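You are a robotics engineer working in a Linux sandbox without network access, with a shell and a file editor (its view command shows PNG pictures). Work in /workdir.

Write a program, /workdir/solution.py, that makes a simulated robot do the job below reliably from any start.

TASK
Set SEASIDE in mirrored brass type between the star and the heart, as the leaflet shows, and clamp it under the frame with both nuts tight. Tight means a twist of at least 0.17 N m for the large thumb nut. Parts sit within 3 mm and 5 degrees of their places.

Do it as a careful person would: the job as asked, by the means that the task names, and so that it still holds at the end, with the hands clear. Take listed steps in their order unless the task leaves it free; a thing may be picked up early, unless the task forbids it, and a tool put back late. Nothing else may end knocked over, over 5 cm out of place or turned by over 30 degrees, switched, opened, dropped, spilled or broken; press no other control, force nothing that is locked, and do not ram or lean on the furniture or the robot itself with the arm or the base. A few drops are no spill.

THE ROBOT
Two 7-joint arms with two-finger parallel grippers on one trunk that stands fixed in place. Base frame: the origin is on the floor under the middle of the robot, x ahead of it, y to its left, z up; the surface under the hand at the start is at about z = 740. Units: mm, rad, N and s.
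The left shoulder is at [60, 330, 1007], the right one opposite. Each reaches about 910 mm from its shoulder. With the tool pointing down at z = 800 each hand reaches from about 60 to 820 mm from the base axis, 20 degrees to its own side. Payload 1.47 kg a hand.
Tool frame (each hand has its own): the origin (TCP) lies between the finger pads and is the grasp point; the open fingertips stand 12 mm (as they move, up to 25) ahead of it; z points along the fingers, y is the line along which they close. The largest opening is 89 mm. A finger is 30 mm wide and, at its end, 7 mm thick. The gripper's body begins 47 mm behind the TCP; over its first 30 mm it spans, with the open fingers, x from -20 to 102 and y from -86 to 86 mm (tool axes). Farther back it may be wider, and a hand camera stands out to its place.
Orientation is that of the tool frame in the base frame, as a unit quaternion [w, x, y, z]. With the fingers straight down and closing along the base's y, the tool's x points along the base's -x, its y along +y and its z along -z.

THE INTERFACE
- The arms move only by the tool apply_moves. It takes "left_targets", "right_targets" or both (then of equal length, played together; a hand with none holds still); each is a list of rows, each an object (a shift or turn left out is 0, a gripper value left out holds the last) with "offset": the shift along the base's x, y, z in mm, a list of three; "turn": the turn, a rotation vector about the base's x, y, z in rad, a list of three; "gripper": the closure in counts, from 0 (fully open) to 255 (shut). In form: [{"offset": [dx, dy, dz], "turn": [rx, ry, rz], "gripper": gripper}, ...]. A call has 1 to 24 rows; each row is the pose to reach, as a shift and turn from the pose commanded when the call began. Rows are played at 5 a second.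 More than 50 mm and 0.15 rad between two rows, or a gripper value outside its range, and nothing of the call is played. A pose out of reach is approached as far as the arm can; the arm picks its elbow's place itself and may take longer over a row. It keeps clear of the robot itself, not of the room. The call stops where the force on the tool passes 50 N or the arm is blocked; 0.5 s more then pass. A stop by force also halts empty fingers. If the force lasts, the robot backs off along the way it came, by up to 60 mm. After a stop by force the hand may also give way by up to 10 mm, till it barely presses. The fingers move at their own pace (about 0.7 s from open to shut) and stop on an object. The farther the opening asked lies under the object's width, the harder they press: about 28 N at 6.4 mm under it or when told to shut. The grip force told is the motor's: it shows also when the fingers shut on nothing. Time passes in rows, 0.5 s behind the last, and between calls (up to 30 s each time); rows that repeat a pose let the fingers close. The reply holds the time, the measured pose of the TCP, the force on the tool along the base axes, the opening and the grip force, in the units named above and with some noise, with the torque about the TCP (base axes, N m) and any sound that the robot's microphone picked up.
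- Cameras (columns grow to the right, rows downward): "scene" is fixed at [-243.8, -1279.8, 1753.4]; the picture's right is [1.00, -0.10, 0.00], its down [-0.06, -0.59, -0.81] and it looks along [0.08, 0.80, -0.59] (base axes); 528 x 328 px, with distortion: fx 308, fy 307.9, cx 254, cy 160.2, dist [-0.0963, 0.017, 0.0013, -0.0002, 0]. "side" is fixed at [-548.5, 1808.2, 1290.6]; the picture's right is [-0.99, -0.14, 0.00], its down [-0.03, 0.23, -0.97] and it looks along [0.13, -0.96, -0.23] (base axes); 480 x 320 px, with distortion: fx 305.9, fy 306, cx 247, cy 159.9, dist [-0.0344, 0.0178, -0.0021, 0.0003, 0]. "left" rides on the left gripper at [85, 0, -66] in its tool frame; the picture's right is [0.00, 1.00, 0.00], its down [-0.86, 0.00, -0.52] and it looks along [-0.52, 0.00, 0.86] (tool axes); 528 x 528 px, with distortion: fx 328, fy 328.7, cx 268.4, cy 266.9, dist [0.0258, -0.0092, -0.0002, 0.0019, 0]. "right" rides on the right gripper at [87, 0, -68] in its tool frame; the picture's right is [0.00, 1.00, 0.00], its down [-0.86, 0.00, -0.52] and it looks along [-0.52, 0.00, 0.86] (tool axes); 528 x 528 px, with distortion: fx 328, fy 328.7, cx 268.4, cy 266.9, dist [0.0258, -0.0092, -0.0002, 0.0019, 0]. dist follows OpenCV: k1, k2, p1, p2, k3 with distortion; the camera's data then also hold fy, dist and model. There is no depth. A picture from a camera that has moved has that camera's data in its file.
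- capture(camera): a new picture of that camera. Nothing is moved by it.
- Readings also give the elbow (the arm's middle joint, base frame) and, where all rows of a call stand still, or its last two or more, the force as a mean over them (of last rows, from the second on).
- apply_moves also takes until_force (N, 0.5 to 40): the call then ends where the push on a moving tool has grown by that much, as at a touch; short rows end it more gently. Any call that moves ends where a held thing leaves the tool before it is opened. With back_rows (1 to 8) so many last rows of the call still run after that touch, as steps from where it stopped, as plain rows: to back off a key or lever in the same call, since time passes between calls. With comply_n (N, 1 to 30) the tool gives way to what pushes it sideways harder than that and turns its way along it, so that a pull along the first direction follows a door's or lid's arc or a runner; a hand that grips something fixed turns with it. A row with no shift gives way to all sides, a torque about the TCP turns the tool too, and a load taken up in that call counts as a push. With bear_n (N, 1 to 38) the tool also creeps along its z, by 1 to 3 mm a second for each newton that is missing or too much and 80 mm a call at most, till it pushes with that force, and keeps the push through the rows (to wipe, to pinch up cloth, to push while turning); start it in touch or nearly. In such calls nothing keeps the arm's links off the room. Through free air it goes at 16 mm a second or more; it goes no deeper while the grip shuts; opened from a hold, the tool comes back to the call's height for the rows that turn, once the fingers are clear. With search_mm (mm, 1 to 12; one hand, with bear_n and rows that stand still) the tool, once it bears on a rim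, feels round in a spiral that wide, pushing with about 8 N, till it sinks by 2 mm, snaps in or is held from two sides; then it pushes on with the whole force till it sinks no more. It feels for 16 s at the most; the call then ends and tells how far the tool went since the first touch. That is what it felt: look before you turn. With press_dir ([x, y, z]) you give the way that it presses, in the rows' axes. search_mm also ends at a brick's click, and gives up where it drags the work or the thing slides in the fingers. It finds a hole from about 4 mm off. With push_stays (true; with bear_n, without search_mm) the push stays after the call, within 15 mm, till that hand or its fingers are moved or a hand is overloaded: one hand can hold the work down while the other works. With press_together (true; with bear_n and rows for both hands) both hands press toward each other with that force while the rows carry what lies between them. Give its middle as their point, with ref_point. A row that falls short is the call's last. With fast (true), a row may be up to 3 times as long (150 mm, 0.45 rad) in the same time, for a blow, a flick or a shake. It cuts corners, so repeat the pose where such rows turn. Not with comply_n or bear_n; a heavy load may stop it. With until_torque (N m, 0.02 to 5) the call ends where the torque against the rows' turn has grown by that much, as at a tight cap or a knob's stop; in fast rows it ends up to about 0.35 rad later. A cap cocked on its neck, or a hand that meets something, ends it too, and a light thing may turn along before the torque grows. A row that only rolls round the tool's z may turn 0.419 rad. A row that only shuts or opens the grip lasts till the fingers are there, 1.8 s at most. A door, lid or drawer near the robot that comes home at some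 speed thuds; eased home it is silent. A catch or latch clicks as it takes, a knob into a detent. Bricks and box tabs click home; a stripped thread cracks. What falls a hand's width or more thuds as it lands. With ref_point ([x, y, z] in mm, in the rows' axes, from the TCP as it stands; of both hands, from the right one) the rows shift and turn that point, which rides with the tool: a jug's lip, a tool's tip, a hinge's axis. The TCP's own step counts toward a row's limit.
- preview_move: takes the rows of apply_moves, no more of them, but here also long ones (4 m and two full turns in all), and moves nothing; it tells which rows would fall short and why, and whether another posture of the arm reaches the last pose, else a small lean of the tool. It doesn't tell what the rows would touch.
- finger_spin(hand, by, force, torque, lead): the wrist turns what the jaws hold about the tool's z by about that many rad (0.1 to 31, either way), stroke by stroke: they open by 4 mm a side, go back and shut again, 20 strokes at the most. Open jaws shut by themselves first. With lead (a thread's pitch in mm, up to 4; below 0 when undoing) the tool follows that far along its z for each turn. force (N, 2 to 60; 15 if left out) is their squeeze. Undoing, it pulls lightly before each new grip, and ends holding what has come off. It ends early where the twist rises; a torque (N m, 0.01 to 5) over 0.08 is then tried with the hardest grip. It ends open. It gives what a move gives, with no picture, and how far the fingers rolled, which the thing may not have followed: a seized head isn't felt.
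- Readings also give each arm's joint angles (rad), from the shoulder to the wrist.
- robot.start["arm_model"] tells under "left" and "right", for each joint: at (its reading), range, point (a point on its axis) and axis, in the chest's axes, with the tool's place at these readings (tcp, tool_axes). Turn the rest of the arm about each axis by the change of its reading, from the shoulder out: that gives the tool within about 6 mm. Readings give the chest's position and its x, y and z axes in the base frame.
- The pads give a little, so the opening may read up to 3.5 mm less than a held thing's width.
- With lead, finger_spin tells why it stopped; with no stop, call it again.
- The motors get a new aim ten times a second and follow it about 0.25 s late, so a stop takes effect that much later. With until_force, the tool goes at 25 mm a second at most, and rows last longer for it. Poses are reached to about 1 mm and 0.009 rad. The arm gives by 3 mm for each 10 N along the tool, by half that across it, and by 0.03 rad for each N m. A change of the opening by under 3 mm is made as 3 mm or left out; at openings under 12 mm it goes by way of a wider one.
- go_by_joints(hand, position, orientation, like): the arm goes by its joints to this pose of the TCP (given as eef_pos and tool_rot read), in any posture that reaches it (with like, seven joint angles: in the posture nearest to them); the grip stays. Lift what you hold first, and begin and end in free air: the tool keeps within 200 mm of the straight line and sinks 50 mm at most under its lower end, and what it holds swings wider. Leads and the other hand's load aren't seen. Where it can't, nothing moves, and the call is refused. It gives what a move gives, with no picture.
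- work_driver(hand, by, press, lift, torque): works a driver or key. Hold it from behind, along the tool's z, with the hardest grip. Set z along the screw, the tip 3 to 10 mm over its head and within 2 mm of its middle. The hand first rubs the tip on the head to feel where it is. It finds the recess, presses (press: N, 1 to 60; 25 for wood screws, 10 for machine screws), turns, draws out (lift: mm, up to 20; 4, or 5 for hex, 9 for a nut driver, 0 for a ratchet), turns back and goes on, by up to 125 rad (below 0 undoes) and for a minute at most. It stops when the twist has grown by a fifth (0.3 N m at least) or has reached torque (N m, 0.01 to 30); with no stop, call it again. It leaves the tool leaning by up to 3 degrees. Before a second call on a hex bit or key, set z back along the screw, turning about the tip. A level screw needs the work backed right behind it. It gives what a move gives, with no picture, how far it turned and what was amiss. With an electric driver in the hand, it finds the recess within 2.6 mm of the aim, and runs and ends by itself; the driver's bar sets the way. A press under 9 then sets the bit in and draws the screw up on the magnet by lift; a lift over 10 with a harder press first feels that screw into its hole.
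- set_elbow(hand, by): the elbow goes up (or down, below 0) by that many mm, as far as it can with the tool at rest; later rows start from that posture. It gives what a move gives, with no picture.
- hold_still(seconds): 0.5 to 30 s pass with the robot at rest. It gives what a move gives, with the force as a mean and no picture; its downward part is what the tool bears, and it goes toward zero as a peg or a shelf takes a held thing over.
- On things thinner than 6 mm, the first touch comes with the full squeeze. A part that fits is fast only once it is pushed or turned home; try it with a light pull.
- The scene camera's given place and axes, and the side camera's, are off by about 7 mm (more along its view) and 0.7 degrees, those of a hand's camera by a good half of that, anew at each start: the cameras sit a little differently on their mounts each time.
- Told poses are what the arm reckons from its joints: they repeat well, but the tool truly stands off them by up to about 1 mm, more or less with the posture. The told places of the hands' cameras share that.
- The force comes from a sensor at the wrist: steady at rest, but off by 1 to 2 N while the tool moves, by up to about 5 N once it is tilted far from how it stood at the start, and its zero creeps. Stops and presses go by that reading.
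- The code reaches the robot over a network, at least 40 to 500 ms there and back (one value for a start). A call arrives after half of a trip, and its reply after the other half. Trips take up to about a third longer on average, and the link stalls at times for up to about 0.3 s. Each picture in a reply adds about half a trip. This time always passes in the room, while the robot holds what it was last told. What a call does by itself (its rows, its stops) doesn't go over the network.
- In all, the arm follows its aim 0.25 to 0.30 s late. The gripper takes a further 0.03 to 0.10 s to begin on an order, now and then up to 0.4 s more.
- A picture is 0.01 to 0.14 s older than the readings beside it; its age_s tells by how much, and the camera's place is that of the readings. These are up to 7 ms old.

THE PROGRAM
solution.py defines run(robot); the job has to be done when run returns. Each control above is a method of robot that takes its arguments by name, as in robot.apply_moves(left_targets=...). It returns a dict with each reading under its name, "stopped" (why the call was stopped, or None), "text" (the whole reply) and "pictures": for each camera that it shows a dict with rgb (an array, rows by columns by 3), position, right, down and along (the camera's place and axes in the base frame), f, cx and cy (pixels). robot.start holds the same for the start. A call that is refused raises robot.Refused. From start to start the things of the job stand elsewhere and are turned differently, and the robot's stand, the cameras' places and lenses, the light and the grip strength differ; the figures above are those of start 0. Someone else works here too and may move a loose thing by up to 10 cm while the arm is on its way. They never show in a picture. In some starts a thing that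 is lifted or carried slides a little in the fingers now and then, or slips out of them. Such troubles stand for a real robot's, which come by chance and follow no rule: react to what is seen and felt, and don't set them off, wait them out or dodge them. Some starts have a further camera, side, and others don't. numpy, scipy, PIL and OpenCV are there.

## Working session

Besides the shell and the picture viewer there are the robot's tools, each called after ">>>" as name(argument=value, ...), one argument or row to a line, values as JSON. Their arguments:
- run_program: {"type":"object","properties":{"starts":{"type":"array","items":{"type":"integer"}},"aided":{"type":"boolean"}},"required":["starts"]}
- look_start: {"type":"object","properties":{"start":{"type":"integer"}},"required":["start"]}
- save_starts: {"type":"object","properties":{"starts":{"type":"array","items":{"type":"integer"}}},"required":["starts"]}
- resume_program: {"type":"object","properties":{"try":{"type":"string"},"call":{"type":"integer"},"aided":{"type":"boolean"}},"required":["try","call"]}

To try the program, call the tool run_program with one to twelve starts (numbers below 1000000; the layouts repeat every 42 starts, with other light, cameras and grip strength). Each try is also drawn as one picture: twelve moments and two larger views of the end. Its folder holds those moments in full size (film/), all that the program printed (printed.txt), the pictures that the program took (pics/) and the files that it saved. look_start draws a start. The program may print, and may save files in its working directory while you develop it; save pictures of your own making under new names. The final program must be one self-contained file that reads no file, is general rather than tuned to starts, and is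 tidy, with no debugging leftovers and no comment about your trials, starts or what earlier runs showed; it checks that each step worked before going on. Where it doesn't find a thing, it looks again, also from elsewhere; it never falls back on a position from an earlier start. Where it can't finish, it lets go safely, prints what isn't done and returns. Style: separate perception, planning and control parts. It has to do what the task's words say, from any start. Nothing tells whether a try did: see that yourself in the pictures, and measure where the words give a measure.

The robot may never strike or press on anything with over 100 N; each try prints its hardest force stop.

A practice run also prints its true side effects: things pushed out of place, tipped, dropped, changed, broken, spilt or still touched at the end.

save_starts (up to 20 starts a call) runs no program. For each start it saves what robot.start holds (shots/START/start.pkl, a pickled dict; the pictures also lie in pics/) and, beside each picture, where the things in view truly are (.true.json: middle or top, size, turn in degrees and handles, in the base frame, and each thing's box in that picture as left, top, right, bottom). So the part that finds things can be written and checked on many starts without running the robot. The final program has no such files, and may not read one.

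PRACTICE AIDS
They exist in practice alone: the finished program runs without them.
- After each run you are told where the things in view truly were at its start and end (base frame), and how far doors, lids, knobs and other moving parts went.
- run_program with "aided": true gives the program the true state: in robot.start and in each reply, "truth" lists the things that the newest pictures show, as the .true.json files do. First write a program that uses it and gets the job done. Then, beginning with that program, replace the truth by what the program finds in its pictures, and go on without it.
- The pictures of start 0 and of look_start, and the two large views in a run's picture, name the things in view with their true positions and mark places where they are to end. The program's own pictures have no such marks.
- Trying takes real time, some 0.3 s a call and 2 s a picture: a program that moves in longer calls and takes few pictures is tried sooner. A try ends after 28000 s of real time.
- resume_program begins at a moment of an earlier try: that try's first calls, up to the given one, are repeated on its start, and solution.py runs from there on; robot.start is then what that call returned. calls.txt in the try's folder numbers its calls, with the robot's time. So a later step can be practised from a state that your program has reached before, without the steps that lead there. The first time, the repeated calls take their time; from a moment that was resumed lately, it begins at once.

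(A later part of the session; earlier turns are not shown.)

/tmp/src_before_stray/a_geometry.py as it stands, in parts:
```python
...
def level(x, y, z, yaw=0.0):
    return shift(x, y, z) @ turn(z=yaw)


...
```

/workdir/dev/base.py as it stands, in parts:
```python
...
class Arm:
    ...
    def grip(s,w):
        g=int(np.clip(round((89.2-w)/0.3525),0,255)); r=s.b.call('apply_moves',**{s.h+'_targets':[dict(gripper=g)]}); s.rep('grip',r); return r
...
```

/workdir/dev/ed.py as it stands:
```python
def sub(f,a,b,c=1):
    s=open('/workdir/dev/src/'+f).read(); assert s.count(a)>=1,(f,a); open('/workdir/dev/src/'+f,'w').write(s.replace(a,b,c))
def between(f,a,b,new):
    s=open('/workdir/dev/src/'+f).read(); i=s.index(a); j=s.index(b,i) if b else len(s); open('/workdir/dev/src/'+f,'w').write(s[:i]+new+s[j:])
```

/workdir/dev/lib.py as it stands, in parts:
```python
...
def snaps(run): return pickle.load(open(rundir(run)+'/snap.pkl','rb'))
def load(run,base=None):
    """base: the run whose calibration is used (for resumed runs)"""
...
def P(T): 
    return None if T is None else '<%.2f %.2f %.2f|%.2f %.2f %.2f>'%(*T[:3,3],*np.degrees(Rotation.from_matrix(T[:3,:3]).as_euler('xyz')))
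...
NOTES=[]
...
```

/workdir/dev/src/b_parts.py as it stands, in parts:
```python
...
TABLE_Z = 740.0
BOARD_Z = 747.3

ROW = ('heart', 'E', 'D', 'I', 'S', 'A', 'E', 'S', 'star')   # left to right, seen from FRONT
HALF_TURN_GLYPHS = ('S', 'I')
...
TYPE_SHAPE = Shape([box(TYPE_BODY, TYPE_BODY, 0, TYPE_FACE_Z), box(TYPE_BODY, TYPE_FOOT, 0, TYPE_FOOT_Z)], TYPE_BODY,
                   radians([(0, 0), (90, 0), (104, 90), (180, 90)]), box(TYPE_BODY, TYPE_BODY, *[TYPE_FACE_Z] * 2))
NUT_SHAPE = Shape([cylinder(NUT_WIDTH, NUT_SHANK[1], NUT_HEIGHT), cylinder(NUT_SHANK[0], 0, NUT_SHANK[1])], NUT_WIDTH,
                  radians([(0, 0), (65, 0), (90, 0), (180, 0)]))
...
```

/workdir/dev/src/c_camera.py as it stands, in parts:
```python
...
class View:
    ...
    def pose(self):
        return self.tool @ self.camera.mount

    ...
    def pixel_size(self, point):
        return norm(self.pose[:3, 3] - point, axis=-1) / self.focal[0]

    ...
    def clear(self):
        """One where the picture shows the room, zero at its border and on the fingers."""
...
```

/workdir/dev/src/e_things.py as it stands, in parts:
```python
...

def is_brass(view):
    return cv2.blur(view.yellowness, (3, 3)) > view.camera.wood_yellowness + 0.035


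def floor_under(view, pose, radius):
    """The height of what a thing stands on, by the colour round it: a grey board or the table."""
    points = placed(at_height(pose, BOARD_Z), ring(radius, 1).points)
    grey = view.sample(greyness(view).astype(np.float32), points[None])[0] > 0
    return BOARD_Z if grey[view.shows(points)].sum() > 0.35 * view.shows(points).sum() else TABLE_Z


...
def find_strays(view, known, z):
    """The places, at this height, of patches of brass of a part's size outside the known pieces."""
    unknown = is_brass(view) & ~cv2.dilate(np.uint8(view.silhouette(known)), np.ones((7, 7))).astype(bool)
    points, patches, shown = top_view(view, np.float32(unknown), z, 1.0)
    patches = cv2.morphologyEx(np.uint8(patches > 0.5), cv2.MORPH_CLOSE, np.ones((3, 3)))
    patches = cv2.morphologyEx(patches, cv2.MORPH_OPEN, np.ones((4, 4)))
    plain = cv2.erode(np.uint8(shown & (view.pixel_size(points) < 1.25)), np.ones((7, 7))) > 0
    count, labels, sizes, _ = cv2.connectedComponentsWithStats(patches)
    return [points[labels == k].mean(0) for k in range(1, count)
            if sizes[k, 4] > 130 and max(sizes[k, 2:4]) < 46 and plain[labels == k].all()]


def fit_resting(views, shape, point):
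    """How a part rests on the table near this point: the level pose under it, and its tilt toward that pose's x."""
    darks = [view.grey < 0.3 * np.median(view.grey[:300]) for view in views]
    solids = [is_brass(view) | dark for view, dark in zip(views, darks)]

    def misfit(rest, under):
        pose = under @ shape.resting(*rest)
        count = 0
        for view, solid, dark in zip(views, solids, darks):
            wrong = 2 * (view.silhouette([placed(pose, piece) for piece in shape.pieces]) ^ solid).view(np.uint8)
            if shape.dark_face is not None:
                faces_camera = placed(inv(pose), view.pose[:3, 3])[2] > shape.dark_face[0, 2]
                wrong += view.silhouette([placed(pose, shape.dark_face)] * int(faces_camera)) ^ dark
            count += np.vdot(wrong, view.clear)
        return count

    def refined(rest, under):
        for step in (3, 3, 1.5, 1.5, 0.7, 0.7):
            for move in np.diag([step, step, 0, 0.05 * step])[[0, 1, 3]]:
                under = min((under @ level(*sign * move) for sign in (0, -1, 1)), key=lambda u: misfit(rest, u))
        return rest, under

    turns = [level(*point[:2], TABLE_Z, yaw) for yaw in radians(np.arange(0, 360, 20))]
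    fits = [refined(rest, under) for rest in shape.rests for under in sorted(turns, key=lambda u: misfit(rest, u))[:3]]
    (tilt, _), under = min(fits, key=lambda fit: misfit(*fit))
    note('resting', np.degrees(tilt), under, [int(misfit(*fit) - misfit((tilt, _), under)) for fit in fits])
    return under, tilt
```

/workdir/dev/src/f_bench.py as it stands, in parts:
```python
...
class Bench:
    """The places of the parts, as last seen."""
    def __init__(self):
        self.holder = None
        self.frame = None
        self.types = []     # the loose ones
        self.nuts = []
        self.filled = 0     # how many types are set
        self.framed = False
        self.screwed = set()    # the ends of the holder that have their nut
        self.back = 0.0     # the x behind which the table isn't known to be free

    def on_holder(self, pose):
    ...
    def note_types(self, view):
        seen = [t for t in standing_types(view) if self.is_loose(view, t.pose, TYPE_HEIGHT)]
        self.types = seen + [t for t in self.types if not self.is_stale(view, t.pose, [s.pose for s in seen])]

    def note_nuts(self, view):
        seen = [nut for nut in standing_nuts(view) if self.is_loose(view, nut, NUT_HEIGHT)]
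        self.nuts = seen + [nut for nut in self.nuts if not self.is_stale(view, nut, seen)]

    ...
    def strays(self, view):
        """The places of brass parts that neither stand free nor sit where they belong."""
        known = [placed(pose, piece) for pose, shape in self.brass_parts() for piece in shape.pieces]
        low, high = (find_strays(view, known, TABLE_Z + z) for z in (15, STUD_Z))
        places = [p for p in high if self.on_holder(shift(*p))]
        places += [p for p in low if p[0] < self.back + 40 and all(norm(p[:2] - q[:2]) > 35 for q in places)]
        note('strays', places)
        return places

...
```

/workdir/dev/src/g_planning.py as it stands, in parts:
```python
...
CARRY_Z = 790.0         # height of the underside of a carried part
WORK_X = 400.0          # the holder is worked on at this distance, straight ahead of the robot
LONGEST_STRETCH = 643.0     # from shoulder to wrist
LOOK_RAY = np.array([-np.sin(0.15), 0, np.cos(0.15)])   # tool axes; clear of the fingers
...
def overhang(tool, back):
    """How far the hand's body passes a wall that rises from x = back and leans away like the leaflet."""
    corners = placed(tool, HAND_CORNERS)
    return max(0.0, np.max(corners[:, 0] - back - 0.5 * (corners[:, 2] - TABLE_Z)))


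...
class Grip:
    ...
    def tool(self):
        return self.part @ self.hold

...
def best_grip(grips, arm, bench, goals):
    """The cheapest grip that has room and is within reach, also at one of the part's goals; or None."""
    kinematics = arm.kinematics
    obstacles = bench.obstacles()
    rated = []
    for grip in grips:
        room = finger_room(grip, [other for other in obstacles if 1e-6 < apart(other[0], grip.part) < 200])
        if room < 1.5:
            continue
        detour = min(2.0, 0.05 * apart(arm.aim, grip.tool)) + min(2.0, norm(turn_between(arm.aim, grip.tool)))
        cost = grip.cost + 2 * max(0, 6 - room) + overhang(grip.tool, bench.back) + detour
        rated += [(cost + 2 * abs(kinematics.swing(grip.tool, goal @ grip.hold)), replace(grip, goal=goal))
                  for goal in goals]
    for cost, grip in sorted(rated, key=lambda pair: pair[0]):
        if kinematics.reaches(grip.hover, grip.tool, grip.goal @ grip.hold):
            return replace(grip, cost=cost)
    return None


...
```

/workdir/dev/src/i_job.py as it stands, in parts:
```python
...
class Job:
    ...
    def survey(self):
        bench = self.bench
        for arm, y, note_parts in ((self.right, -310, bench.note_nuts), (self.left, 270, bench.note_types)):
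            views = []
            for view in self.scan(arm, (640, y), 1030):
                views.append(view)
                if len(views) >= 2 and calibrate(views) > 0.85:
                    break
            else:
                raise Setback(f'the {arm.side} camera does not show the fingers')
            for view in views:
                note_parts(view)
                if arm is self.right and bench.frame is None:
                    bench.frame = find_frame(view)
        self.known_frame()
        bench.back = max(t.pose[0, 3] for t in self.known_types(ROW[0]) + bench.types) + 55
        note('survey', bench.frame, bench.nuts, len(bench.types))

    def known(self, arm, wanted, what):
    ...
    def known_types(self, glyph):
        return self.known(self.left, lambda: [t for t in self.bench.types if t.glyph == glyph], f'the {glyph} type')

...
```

View /tmp/m.png

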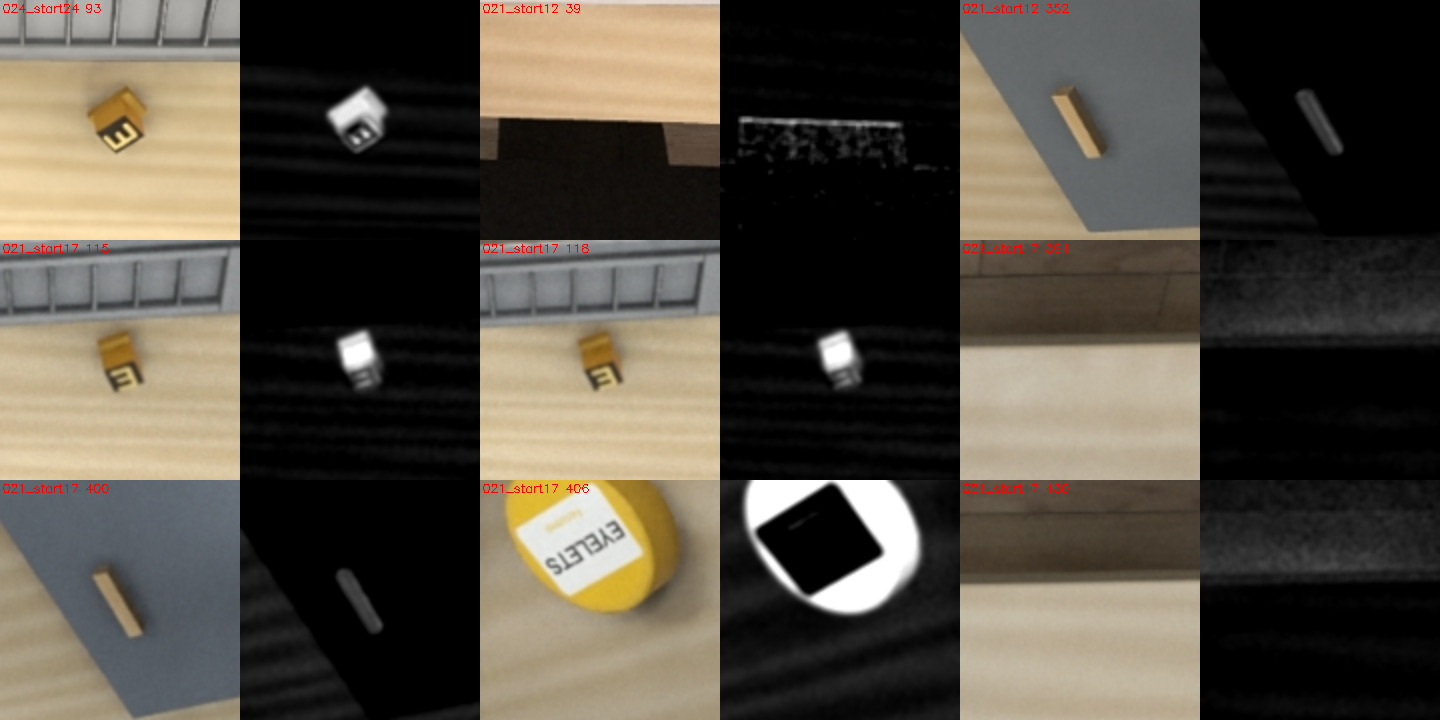

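```bash
cd /workdir/dev && python3 - <<'E'
from ed import *
between('e_things.py','def is_brass(view):','def floor_under','''def is_brass(view):
    """Where the picture is yellower than wood.  Brass looks paler where it gleams."""
    excess = cv2.blur(view.yellowness, (3, 3)) - view.camera.wood_yellowness
    return (excess > np.interp(view.rgb[..., 1], (160, 210), (0.07, 0.03))) & (view.grey > 30)


''')
between('e_things.py',"    patches = cv2.morphologyEx(np.uint8(patches > 0.5)",'def fit_resting','''    patches = cv2.morphologyEx(np.uint8(patches > 0.5), cv2.MORPH_CLOSE, np.ones((5, 5)))
    count, labels = cv2.connectedComponents(cv2.morphologyEx(patches, cv2.MORPH_OPEN, np.ones((5, 5))))
    plain = cv2.erode(np.uint8(shown & (view.pixel_size(points) < 1.25)), np.ones((7, 7))) > 0
    places = []
    for patch in (labels == label for label in range(1, count)):
        _, sides, _ = cv2.minAreaRect(np.float32(points[patch][:, :2]))
        if patch.sum() > 130 and max(sides) < min(42, 3 * min(sides)) and plain[patch].all():
            places.append(points[patch].mean(0))
    return places


''')
sub('f_bench.py',"""        self.back = 0.0     # the x behind which the table isn't known to be free
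""","""        self.area = None    # least and greatest x and y of the part of the table that the job takes up

    def note_area(self):
        places = np.array([(WORK_X, 0), *(pose[:2, 3] for pose in [self.frame, *self.nuts, *(t.pose for t in self.types)])])
        self.area = places.min(0), places.max(0)

    def in_area(self, point, margin):
        low, high = self.area
        return np.all((point[:2] > low - margin) & (point[:2] < high + margin))
""")
sub('f_bench.py',"if p[0] < self.back + 40 and all","if self.in_area(p, 100) and all")
sub('g_planning.py',"overhang(grip.tool, bench.back)","overhang(grip.tool, bench.area[1][0] + 55)")
sub('g_planning.py',"WORK_X = 400.0          # the holder is worked on at this distance, straight ahead of the robot\n","")
sub('b_parts.py',"BOARD_Z = 747.3\n","BOARD_Z = 747.3\nWORK_X = 400.0      # the holder is worked on at this distance, straight ahead of the robot\n")
sub('i_job.py',"""        bench.back = max(t.pose[0, 3] for t in self.known_types(ROW[0]) + bench.types) + 55
""","""        self.known_types(ROW[0])
        bench.note_area()
""")
E
sed -i 's/b.back=850/b.area=(np.array([400,-400]),np.array([780,450]))/' /tmp/b.py; cat > /tmp/b.py <<'E'
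from lib import *
import time
for run,base in [('024_start21',0),('023_start18',0),('023_start19',0),('023_start22',0),('024_start24',0),('024_start20',0),('021_start12',0),('021_start17',0)]:
    V=load(run); S=snaps(run) if run[:3]!='023' else {}
    b=Bench(); b.area=(np.array([400,-400]),np.array([780,450])); b.holder=level(200,0,740,pi/2); out=[]
    for v in V.values():
        ks=[k for k in S if k<=v.n]
        if ks:
            o=S[max(ks)][2]; h=o['bench'][2]['holder']; st=o['steps'][0]
            if h is not None: b.holder=h
            if st[1]=='set_type': b.filled=st[2]
            if st[1] in('lay_frame','put_nut','tighten'): b.filled=9
            if st[1:] ==('put_nut',1): b.screwed={-1,1}
            if st[1]=='tighten': b.screwed={-1,1}
        if v.tool[2,3]<900 or v.tool[2,3]>1040: continue
        b.note_types(v); b.note_nuts(v); t=time.time(); s=b.strays(v)
        out.append((v.n,[p.round().astype(int).tolist() for p in s]))
    print(run,len(out),[o for o in out if o[1]][:12])
for run,ns,p,sh in [('024_start21',(173,164),(467,102),TYPE_SHAPE),('024_start21',(173,176),(467,102),TYPE_SHAPE),('023_start18',(45,49),(491,-219),NUT_SHAPE),('023_start22',(45,64),(424,-253),NUT_SHAPE),('023_start19',(45,75),(465,-107),NUT_SHAPE),('022_start18',(29,32),(434,-212),NUT_SHAPE)]:
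    V=load(run); t=time.time(); NOTES.clear(); u,ti=fit_resting([V[n] for n in ns],sh,np.array(p)); print(P(u),np.degrees(ti),NOTES[-1][-1],time.time()-t)
E
./py /tmp/b.py
```

```text
024_start21 29 [(149, [[465, 102, 755]]), (152, [[466, 102, 755]]), (158, [[466, 101, 755]]), (164, [[467, 102, 755]]), (167, [[465, 106, 755]]), (173, [[466, 101, 755]]), (176, [[467, 106, 755]])]
023_start18 8 [(45, [[490, -219, 755]]), (60, [[490, -221, 755]]), (75, [[490, -219, 755], [398, -181, 755]])]
023_start19 8 [(75, [[383, -179, 755], [462, -108, 755]])]
023_start22 8 [(45, [[423, -254, 755]]), (60, [[423, -255, 755]]), (75, [[423, -250, 755], [450, -130, 755]])]
024_start24 10 [(93, [[459, -11, 755]])]
024_start20 8 []
021_start12 67 []
021_start17 74 [(115, [[424, 47, 780]]), (118, [[422, 47, 780]])]
<466.67 101.38 740.00|0.00 0.00 -120.52> 104.0 [1886, 1886, 1856, 979, 1096, 964, 11, 391, 0, 365, 365, 395] 0.4154317378997803
<466.72 102.97 740.00|0.00 0.00 -117.99> 104.0 [1647, 1647, 1673, 930, 928, 1056, 0, 25, 34, 935, 935, 957] 0.40075230598449707
<488.86 -218.05 740.00|0.00 0.00 -40.29> 90.0 [512, 512, 512, 652, 1058, 664, 0, 30, 804, 626, 626, 622] 0.3088386058807373
<423.31 -252.60 740.00|0.00 0.00 -120.00> 65.0 [764, 764, 760, 0, 438, 28, 750, 526, 742, 624, 624, 608] 0.31441593170166016
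<466.55 -107.70 740.00|0.00 0.00 4.30> 180.0 [250, 250, 260, 278, 306, 292, 412, 406, 396, 6, 6, 0] 0.3018620014190674
<433.28 -212.36 740.00|0.00 0.00 -159.48> 65.0 [392, 392, 406, 38, 24, 0, 794, 796, 798, 400, 400, 364] 0.3051626682281494
```

```bash
cd /workdir/dev; cat build.sh; wc -l src/*.py; cat src/a_geometry.py src/b_parts.py src/c_camera.py
```

```text
#!/bin/bash
# build.sh [extra.py] : development build;  build.sh final : the deliverable
cd /workdir/dev
if [ "$1" = final ]; then cat src/*.py | grep -vE '^\s*(note|tag)\(' > ../solution.py; else cat src/*.py $1 rec.py > ../solution.py; fi
python3 -m py_compile ../solution.py && wc -l ../solution.py; rm -rf ../__pycache__
   88 src/a_geometry.py
  114 src/b_parts.py
  183 src/c_camera.py
  113 src/d_glyphs.py
  293 src/e_things.py
  125 src/f_bench.py
  257 src/g_planning.py
  157 src/h_control.py
  509 src/i_job.py
 1839 total
"""Sets SEASIDE in mirrored brass type and clamps it under the frame.

The holder is slid to where both hands reach it.  The left hand sets the nine types from
one end of the row to the other, then the right hand lays the frame over them and screws
down the two thumb nuts.  Units are mm, rad and N; poses are 4 x 4 matrices.
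"""
from dataclasses import dataclass, replace
from functools import cached_property, lru_cache

import cv2
import numpy as np
from numpy import pi, radians
from numpy.linalg import inv, norm
from scipy.spatial.transform import Rotation


# ======================================================================================
# Geometry
# ======================================================================================

def shift(x=0.0, y=0.0, z=0.0):
    pose = np.eye(4)
    pose[:3, 3] = x, y, z
    return pose


def turn(x=0.0, y=0.0, z=0.0):
    pose = np.eye(4)
    pose[:3, :3] = cv2.Rodrigues(np.array([x, y, z], float))[0]
    return pose


def nudge(six):
    """A pose from three shifts and a rotation vector."""
    return shift(*six[:3]) @ turn(*six[3:6])


def level(x, y, z, yaw=0.0):
    return shift(x, y, z) @ turn(z=yaw)


def at_height(pose, z):
    return shift(z=z - pose[2, 3]) @ pose


def placed(pose, points):
    return np.asarray(points, float) @ pose[:3, :3].T + pose[:3, 3]


def yaw_of(pose):
    return np.arctan2(pose[1, 0], pose[0, 0])


def wrap(angle, period=2 * pi):
    return (angle + period / 2) % period - period / 2


def turn_between(first, second):
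    """Rotation vector, in base axes, that takes the first pose to the second."""
    return Rotation.from_matrix(second[:3, :3] @ first[:3, :3].T).as_rotvec()


def apart(first, second):
    """Horizontal distance between two poses."""
    return norm(first[:2, 3] - second[:2, 3])


def sheet(width, height, step):
    """Points of a raster in the xy plane, centred on the origin, x along its columns."""
    def axis(length):
        half = round(length / 2 / step)
        return np.arange(-half, half + 1) * step
    x, y = np.meshgrid(axis(width), axis(height))
    return np.stack([x, y, np.zeros_like(x)], -1)


def distance_to_lines(lines, points):
    points = points[..., :2]
    nearest = np.full(points.shape[:-1], np.inf)
    for line in lines:
        line = np.array(line, float)
        for a, b in zip(line[:-1], line[1:]):
            share = np.clip((points - a) @ (b - a) / ((b - a) @ (b - a)), 0, 1)
            nearest = np.minimum(nearest, norm(points - a - share[..., None] * (b - a), axis=-1))
    return nearest


DOWN = turn(y=pi)


# ======================================================================================
# The parts.  Each has its origin in the middle of its underside.
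# ======================================================================================

TABLE_Z = 740.0
BOARD_Z = 747.3
WORK_X = 400.0      # the holder is worked on at this distance, straight ahead of the robot

ROW = ('heart', 'E', 'D', 'I', 'S', 'A', 'E', 'S', 'star')   # left to right, seen from FRONT
HALF_TURN_GLYPHS = ('S', 'I')
TYPE_HEIGHT = 24.7
TYPE_FACE_Z = 22.95
TYPE_FOOT_Z = 7.0
TYPE_BODY = 18.0
TYPE_FOOT = 26.0

HOLDER_SIZE = (252.0, 52.0)
RIM_SIZE = (248.0, 36.0)
POCKET_PITCH = 21.2
POCKET_Z = 13.3
RIM_Z = 20.0
STUD_X = 112.0
STUD_Z = 40.0

FRAME_SIZE = (250.0, 44.0)
FRAME_WINDOW = (189.0, 20.0)
FRAME_HEIGHT = 6.0
FRAME_SEAT_Z = POCKET_Z + TYPE_FOOT_Z

NUT_WIDTH = 25.0
NUT_BORE = 6.0
NUT_HEIGHT = 21.0
NUT_SHANK = (14.0, 12.0)    # width and height
NUT_SEAT_Z = FRAME_SEAT_Z + FRAME_HEIGHT
THREAD_PITCH = 1.0
THREAD_TURNS = 6

STROKE = 1.23
LETTERS = {
    'S': [[(-4.2, 4.2), (-2, 6), (2, 6), (4.2, 4.2), (4.2, 2), (-4.2, -2), (-4.2, -4.2),
           (-2, -6), (2, -6), (4.2, -4.2)]],
    'E': [[(-4.1, 6), (4.1, 6), (4.1, -6), (-4.1, -6)], [(4.1, 0), (-2.5, 0)]],
    'F': [[(-4.1, 6), (4.1, 6), (4.1, -6)], [(4.1, 0), (-2.5, 0)]],
    'I': [[(-2.56, 6), (2.56, 6)], [(0, 6), (0, -6)], [(-2.56, -6), (2.56, -6)]],
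    'T': [[(-5, 6), (5, 6)], [(0, 6), (0, -6)]],
    'A': [[(-5, -6), (0, 6), (5, -6)], [(-3, -2.24), (3, -2.24)]],
    'D': [[(4.4, 6), (4.4, -6), (-0.8, -6), (-4.4, -3), (-4.4, 3), (-0.8, 6), (4.4, 6)]],
    'R': [[(4.2, -6), (4.2, 6), (-1.9, 6), (-4.2, 4.1), (-4.2, 1.9), (-1.9, 0), (4.2, 0)],
          [(-0.4, 0), (-4.2, -6)]],
}
GLYPHS = (*LETTERS, 'star', 'heart')
STAR_MIDDLE = -0.64


def ornament_outline(glyph):
    if glyph == 'star':
        t = np.arange(10) * pi / 5
        radius = np.tile([7.92, 3.64], 5)
        return np.c_[radius * np.sin(t), radius * np.cos(t) + STAR_MIDDLE]
    t = np.linspace(0, 2 * pi, 40, endpoint=False)
    rise = 13 * np.cos(t) - 5 * np.cos(2 * t) - 2 * np.cos(3 * t) - np.cos(4 * t)
    return np.c_[7.15 * np.sin(t) ** 3, 0.438 * rise + 0.92]


def pocket(holder, place):
    return holder @ shift((place - (len(ROW) - 1) / 2) * POCKET_PITCH, 0, POCKET_Z)


@dataclass
class Type:
    glyph: str
    pose: np.ndarray
    score: float


def box(length, width, low, high):
    return np.array([(x * length / 2, y * width / 2, z) for x in (-1, 1) for y in (-1, 1) for z in (low, high)])


def cylinder(width, low, high):
    angles = np.linspace(0, 2 * pi, 20, endpoint=False)
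    return np.array([(width / 2 * np.cos(a), width / 2 * np.sin(a), z) for a in angles for z in (low, high)])


@dataclass
class Shape:
    """A small brass part, as convex pieces."""
    pieces: list
    width: float
    rests: list         # the ways it can come to rest: its tilt toward x, and its turn about its own axis
    dark_face: np.ndarray = None

    def resting(self, tilt, spin):
        """Its pose at such a rest on the plane z = 0, with its middle over the origin."""
        pose = turn(y=tilt) @ turn(z=spin)
        corners = placed(pose, np.vstack(self.pieces))
        low, high = corners.min(0), corners.max(0)
        return shift(*-(low + high)[:2] / 2, -low[2]) @ pose


TYPE_SHAPE = Shape([box(TYPE_BODY, TYPE_BODY, 0, TYPE_FACE_Z), box(TYPE_BODY, TYPE_FOOT, 0, TYPE_FOOT_Z)], TYPE_BODY,
                   radians([(0, 0), (90, 0), (104, 90), (180, 90)]), box(TYPE_BODY, TYPE_BODY, *[TYPE_FACE_Z] * 2))
NUT_SHAPE = Shape([cylinder(NUT_WIDTH, NUT_SHANK[1], NUT_HEIGHT), cylinder(NUT_SHANK[0], 0, NUT_SHANK[1])], NUT_WIDTH,
                  radians([(0, 0), (65, 0), (90, 0), (180, 0)]))


OPEN = 89.0


def fingertip(opening):
    """How far the fingertips stand ahead of the TCP at this opening."""
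    return np.sqrt(55 ** 2 - (opening / 2 - 8.985) ** 2) - 30.54


# ======================================================================================
# Perception: cameras
# ======================================================================================

class Camera:
    """A hand camera: its pose on the tool, and how warm and yellow the wooden table looks to it."""

    def __init__(self, picture, tool):
        pose = shift(*picture['position'])
        axes = np.column_stack([picture['right'], picture['down'], picture['along']])
        pose[:3, :3] = Rotation.from_matrix(axes).as_matrix()
        self.mount = self.told_mount = inv(tool) @ pose
        self.wood_warmth = self.wood_yellowness = None


class View:
    """One picture, with the means to go between its pixels and the base frame."""

    def __init__(self, picture, camera, tool, opening):
        self.camera = camera
        self.tool = tool
        self.opening = opening
        self.rgb = picture['rgb'].astype(np.float32)
        self.grey = self.rgb.mean(-1)
        self.warmth = (self.rgb[..., 0] - self.rgb[..., 2]) / (3 * self.grey + 10)
        self.yellowness = (self.rgb[..., 1] - self.rgb[..., 2]) / (3 * self.grey + 10)
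        self.focal = np.array([picture['f'], picture.get('fy', picture['f'])])
        self.centre = np.array([picture['cx'], picture['cy']])
        self.distortion = np.array(picture.get('dist', np.zeros(5)), float)

    @property
    def pose(self):
        return self.tool @ self.camera.mount

    def pixels(self, points, pose=None):
        seen = placed(inv(self.pose if pose is None else pose), points)
        depth = np.maximum(seen[..., 2], 1e-3)
        x, y = (np.clip(seen[..., i] / depth, -1.5, 1.5) for i in (0, 1))
        r = x * x + y * y
        k1, k2, p1, p2, k3 = self.distortion
        gain = 1 + r * (k1 + r * (k2 + r * k3))
        bent = np.stack([x * gain + 2 * p1 * x * y + p2 * (r + 2 * x * x),
                         y * gain + 2 * p2 * x * y + p1 * (r + 2 * y * y)], -1)
        return bent * self.focal + self.centre

    def sample(self, image, points, pose=None):
        at = self.pixels(points, pose).astype(np.float32)
        return cv2.remap(image, at[..., 0], at[..., 1], cv2.INTER_LINEAR, borderMode=cv2.BORDER_REPLICATE)

    def pixel_size(self, point):
        return norm(self.pose[:3, 3] - point, axis=-1) / self.focal[0]

    @cached_property
    def clear(self):
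        """One where the picture shows the room, zero at its border and on the fingers."""
        mask = np.zeros(self.grey.shape, np.float32)
        mask[3:-3, 3:-3] = 1
        inner, tip = self.opening / 2 - 0.7, fingertip(self.opening) + 1.2
        for side in (-1, 1):
            corners = [(x, side * y, z) for x in (-17.5, 17.5)
                       for y, z in ((inner, tip), (inner + 10, tip), (inner, -58), (inner + 32, -58))]
            at = self.pixels(corners, self.camera.mount)
            cv2.fillConvexPoly(mask, cv2.convexHull(at.astype(np.int32)), 0)
        mask[490:] = 0
        return mask

    def silhouette(self, pieces):
        """The pixels that these convex sets of points cover."""
        mask = np.zeros(self.grey.shape, np.uint8)
        for points in pieces:
            cv2.fillConvexPoly(mask, cv2.convexHull(np.int32(8 * self.pixels(points))), 1, shift=3)
        return mask > 0

    def shows(self, points):
        at = np.clip(np.round(self.pixels(points)).astype(int), 0, np.array(self.grey.shape[::-1]) - 1)
        return self.clear[at[..., 1], at[..., 0]] > 0


@dataclass
class Edges:
    """Points on a part's edges, with the way each edge runs and the side that is lighter."""
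    points: np.ndarray
    along: np.ndarray
    lighter: np.ndarray

    @classmethod
    def of(cls, segments, step):
        """From straight edges, each given as (start, end, way to the lighter side)."""
        rows = []
        for start, end, lighter in np.array(segments, float):
            length = norm(end - start)
            rows += [(point, (end - start) / length, lighter)
                     for point in np.linspace(start, end, max(2, int(length / step) + 1))]
        return cls(*np.array(rows).swapaxes(0, 1))

    def __add__(self, other):
        return Edges(*(np.vstack(pair) for pair in zip(vars(self).values(), vars(other).values())))

    def only(self, chosen):
        return Edges(self.points[chosen], self.along[chosen], self.lighter[chosen])

    def contrast(self, view, image, camera_pose):
        light, dark = (view.sample(image, (self.points + side * self.lighter)[None], camera_pose) for side in (0.6, -0.6))
        return np.mean((light - dark) / (light + dark + 20))

    def seek(self, view, image, camera_pose, reach):
        """Searches the image across each edge.  Gives pixels, normals and step heights."""
        at = view.pixels(self.points, camera_pose)
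        along = view.pixels(self.points + 0.2 * self.along, camera_pose) - at
        along /= norm(along, axis=1, keepdims=True) + 1e-9
        normal = along[:, ::-1] * (-1, 1)
        lighter = view.pixels(self.points + 0.2 * self.lighter, camera_pose) - at
        normal *= np.where((normal * lighter).sum(1) < 0, -1, 1)[:, None]
        steps = np.arange(-reach - 1.5, reach + 1.51, 0.25)
        profile = 0
        for side in (-1, 0, 1):
            line = (at + side * along)[:, None] + steps[:, None] * normal[:, None]
            line = line.astype(np.float32)
            profile = profile + cv2.remap(image, line[..., 0], line[..., 1], cv2.INTER_CUBIC) / 3
        rise = profile[:, 6:] - profile[:, :-6]
        best = rise[:, 3:-3].argmax(1) + 3
        before, peak, after = (rise[np.arange(len(best)), best + k] for k in (-2, 0, 2))
        fine = 0.5 * np.clip(0.5 * (before - after) / np.minimum(before - 2 * peak + after, -1e-6), -1, 1)
        return at + (steps[best + 3] + fine)[:, None] * normal, normal, peak

    def fit(self, view, image, camera_pose, count, reaches):
        """Adjusts so many values, of about unit spread, till the edges lie on steps in the image.

        camera_pose gives the camera's pose in the edges' frame for such values.  Returns the
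        values, and for each point whether it found its edge.
        """
        values = np.zeros(count + 1)    # the last one is how far blur moves all the edges
        for reach in reaches:
            found, normal, height = self.seek(view, image, camera_pose(values[:-1]), reach)
            strong = height > 0.25 * np.percentile(height, 75)

            def misfit(trial):
                at = view.pixels(self.points, camera_pose(trial[:-1]))
                return ((at - found) * normal).sum(1) + 0.4 * np.tanh(trial[-1] / 2)

            for tolerance in reach * np.array([1, 0.5, 0.3, 0.2, 0.2]):
                error = misfit(values)
                slopes = np.array([misfit(values + step) - error for step in 0.01 * np.eye(count + 1)]) / 0.01
                weighted = slopes * strong / (1 + (error / tolerance) ** 2) * 400 / len(error)
                values -= np.linalg.solve(weighted @ slopes.T + np.eye(count + 1), weighted @ error + values)
        return values[:-1], strong & (np.abs(misfit(values)) < 1.0)


FINGER_OUTLINE = [((11, 43.42, 8.95), (-11, 43.42, 8.95), (0, 0, 1)),
                  ((-12.12, 43.42, 7), (-12.12, 43.42, -18), (-1, 0, 0)),
                  ((16, 51.33, 7), (16, 51.33, -1), (0, 1, 0)),
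                  ((16, 47.7, 9.61), (16, 50.5, 9.61), (0, 0, 1)),
                  ((12, 55.22, -4), (12, 55.32, -18), (0, 1, 0))]


def calibrate(views):
    """Finds the camera's true place from the outline of the open fingers in its pictures.

    Returns the share of that outline that was found.
    """
    view = views[-1]
    camera = view.camera
    mount = camera.told_mount
    lightest = np.max([cv2.GaussianBlur(v.grey, (0, 0), 0.5) for v in views], 0)
    edges = Edges.of([*FINGER_OUTLINE, *(np.array(FINGER_OUTLINE) * (1, -1, 1))], 0.8)
    spread = np.array([3, 3, 6, 0.006, 0.006, 0.006])
    steps = [shift(x, y, z) for x in np.arange(-5, 5.1) for y in np.arange(-6, 6.1) for z in np.arange(-18, 18.1, 2)]
    start = max(steps, key=lambda step: edges.contrast(view, lightest, mount @ step))
    values, found = edges.fit(view, lightest, lambda v: mount @ start @ nudge(v * spread), 6, (6, 3, 2))
    camera.mount = mount @ start @ nudge(values * spread)
    table = views[0].grey[:200] > np.percentile(views[0].grey[:200], 60)
    camera.wood_warmth = np.median(views[0].warmth[:200][table])
    camera.wood_yellowness = np.median(views[0].yellowness[:200][table])
    return found.mean()


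def top_view(view, image, z, step):
    """What a picture shows of the work area in the plane at z, zero where it shows nothing."""
    points = placed(shift(530, 0, z), sheet(720, 1400, step))
    shown = view.shows(points)
    return points, view.sample(image, points) * shown, shown
```

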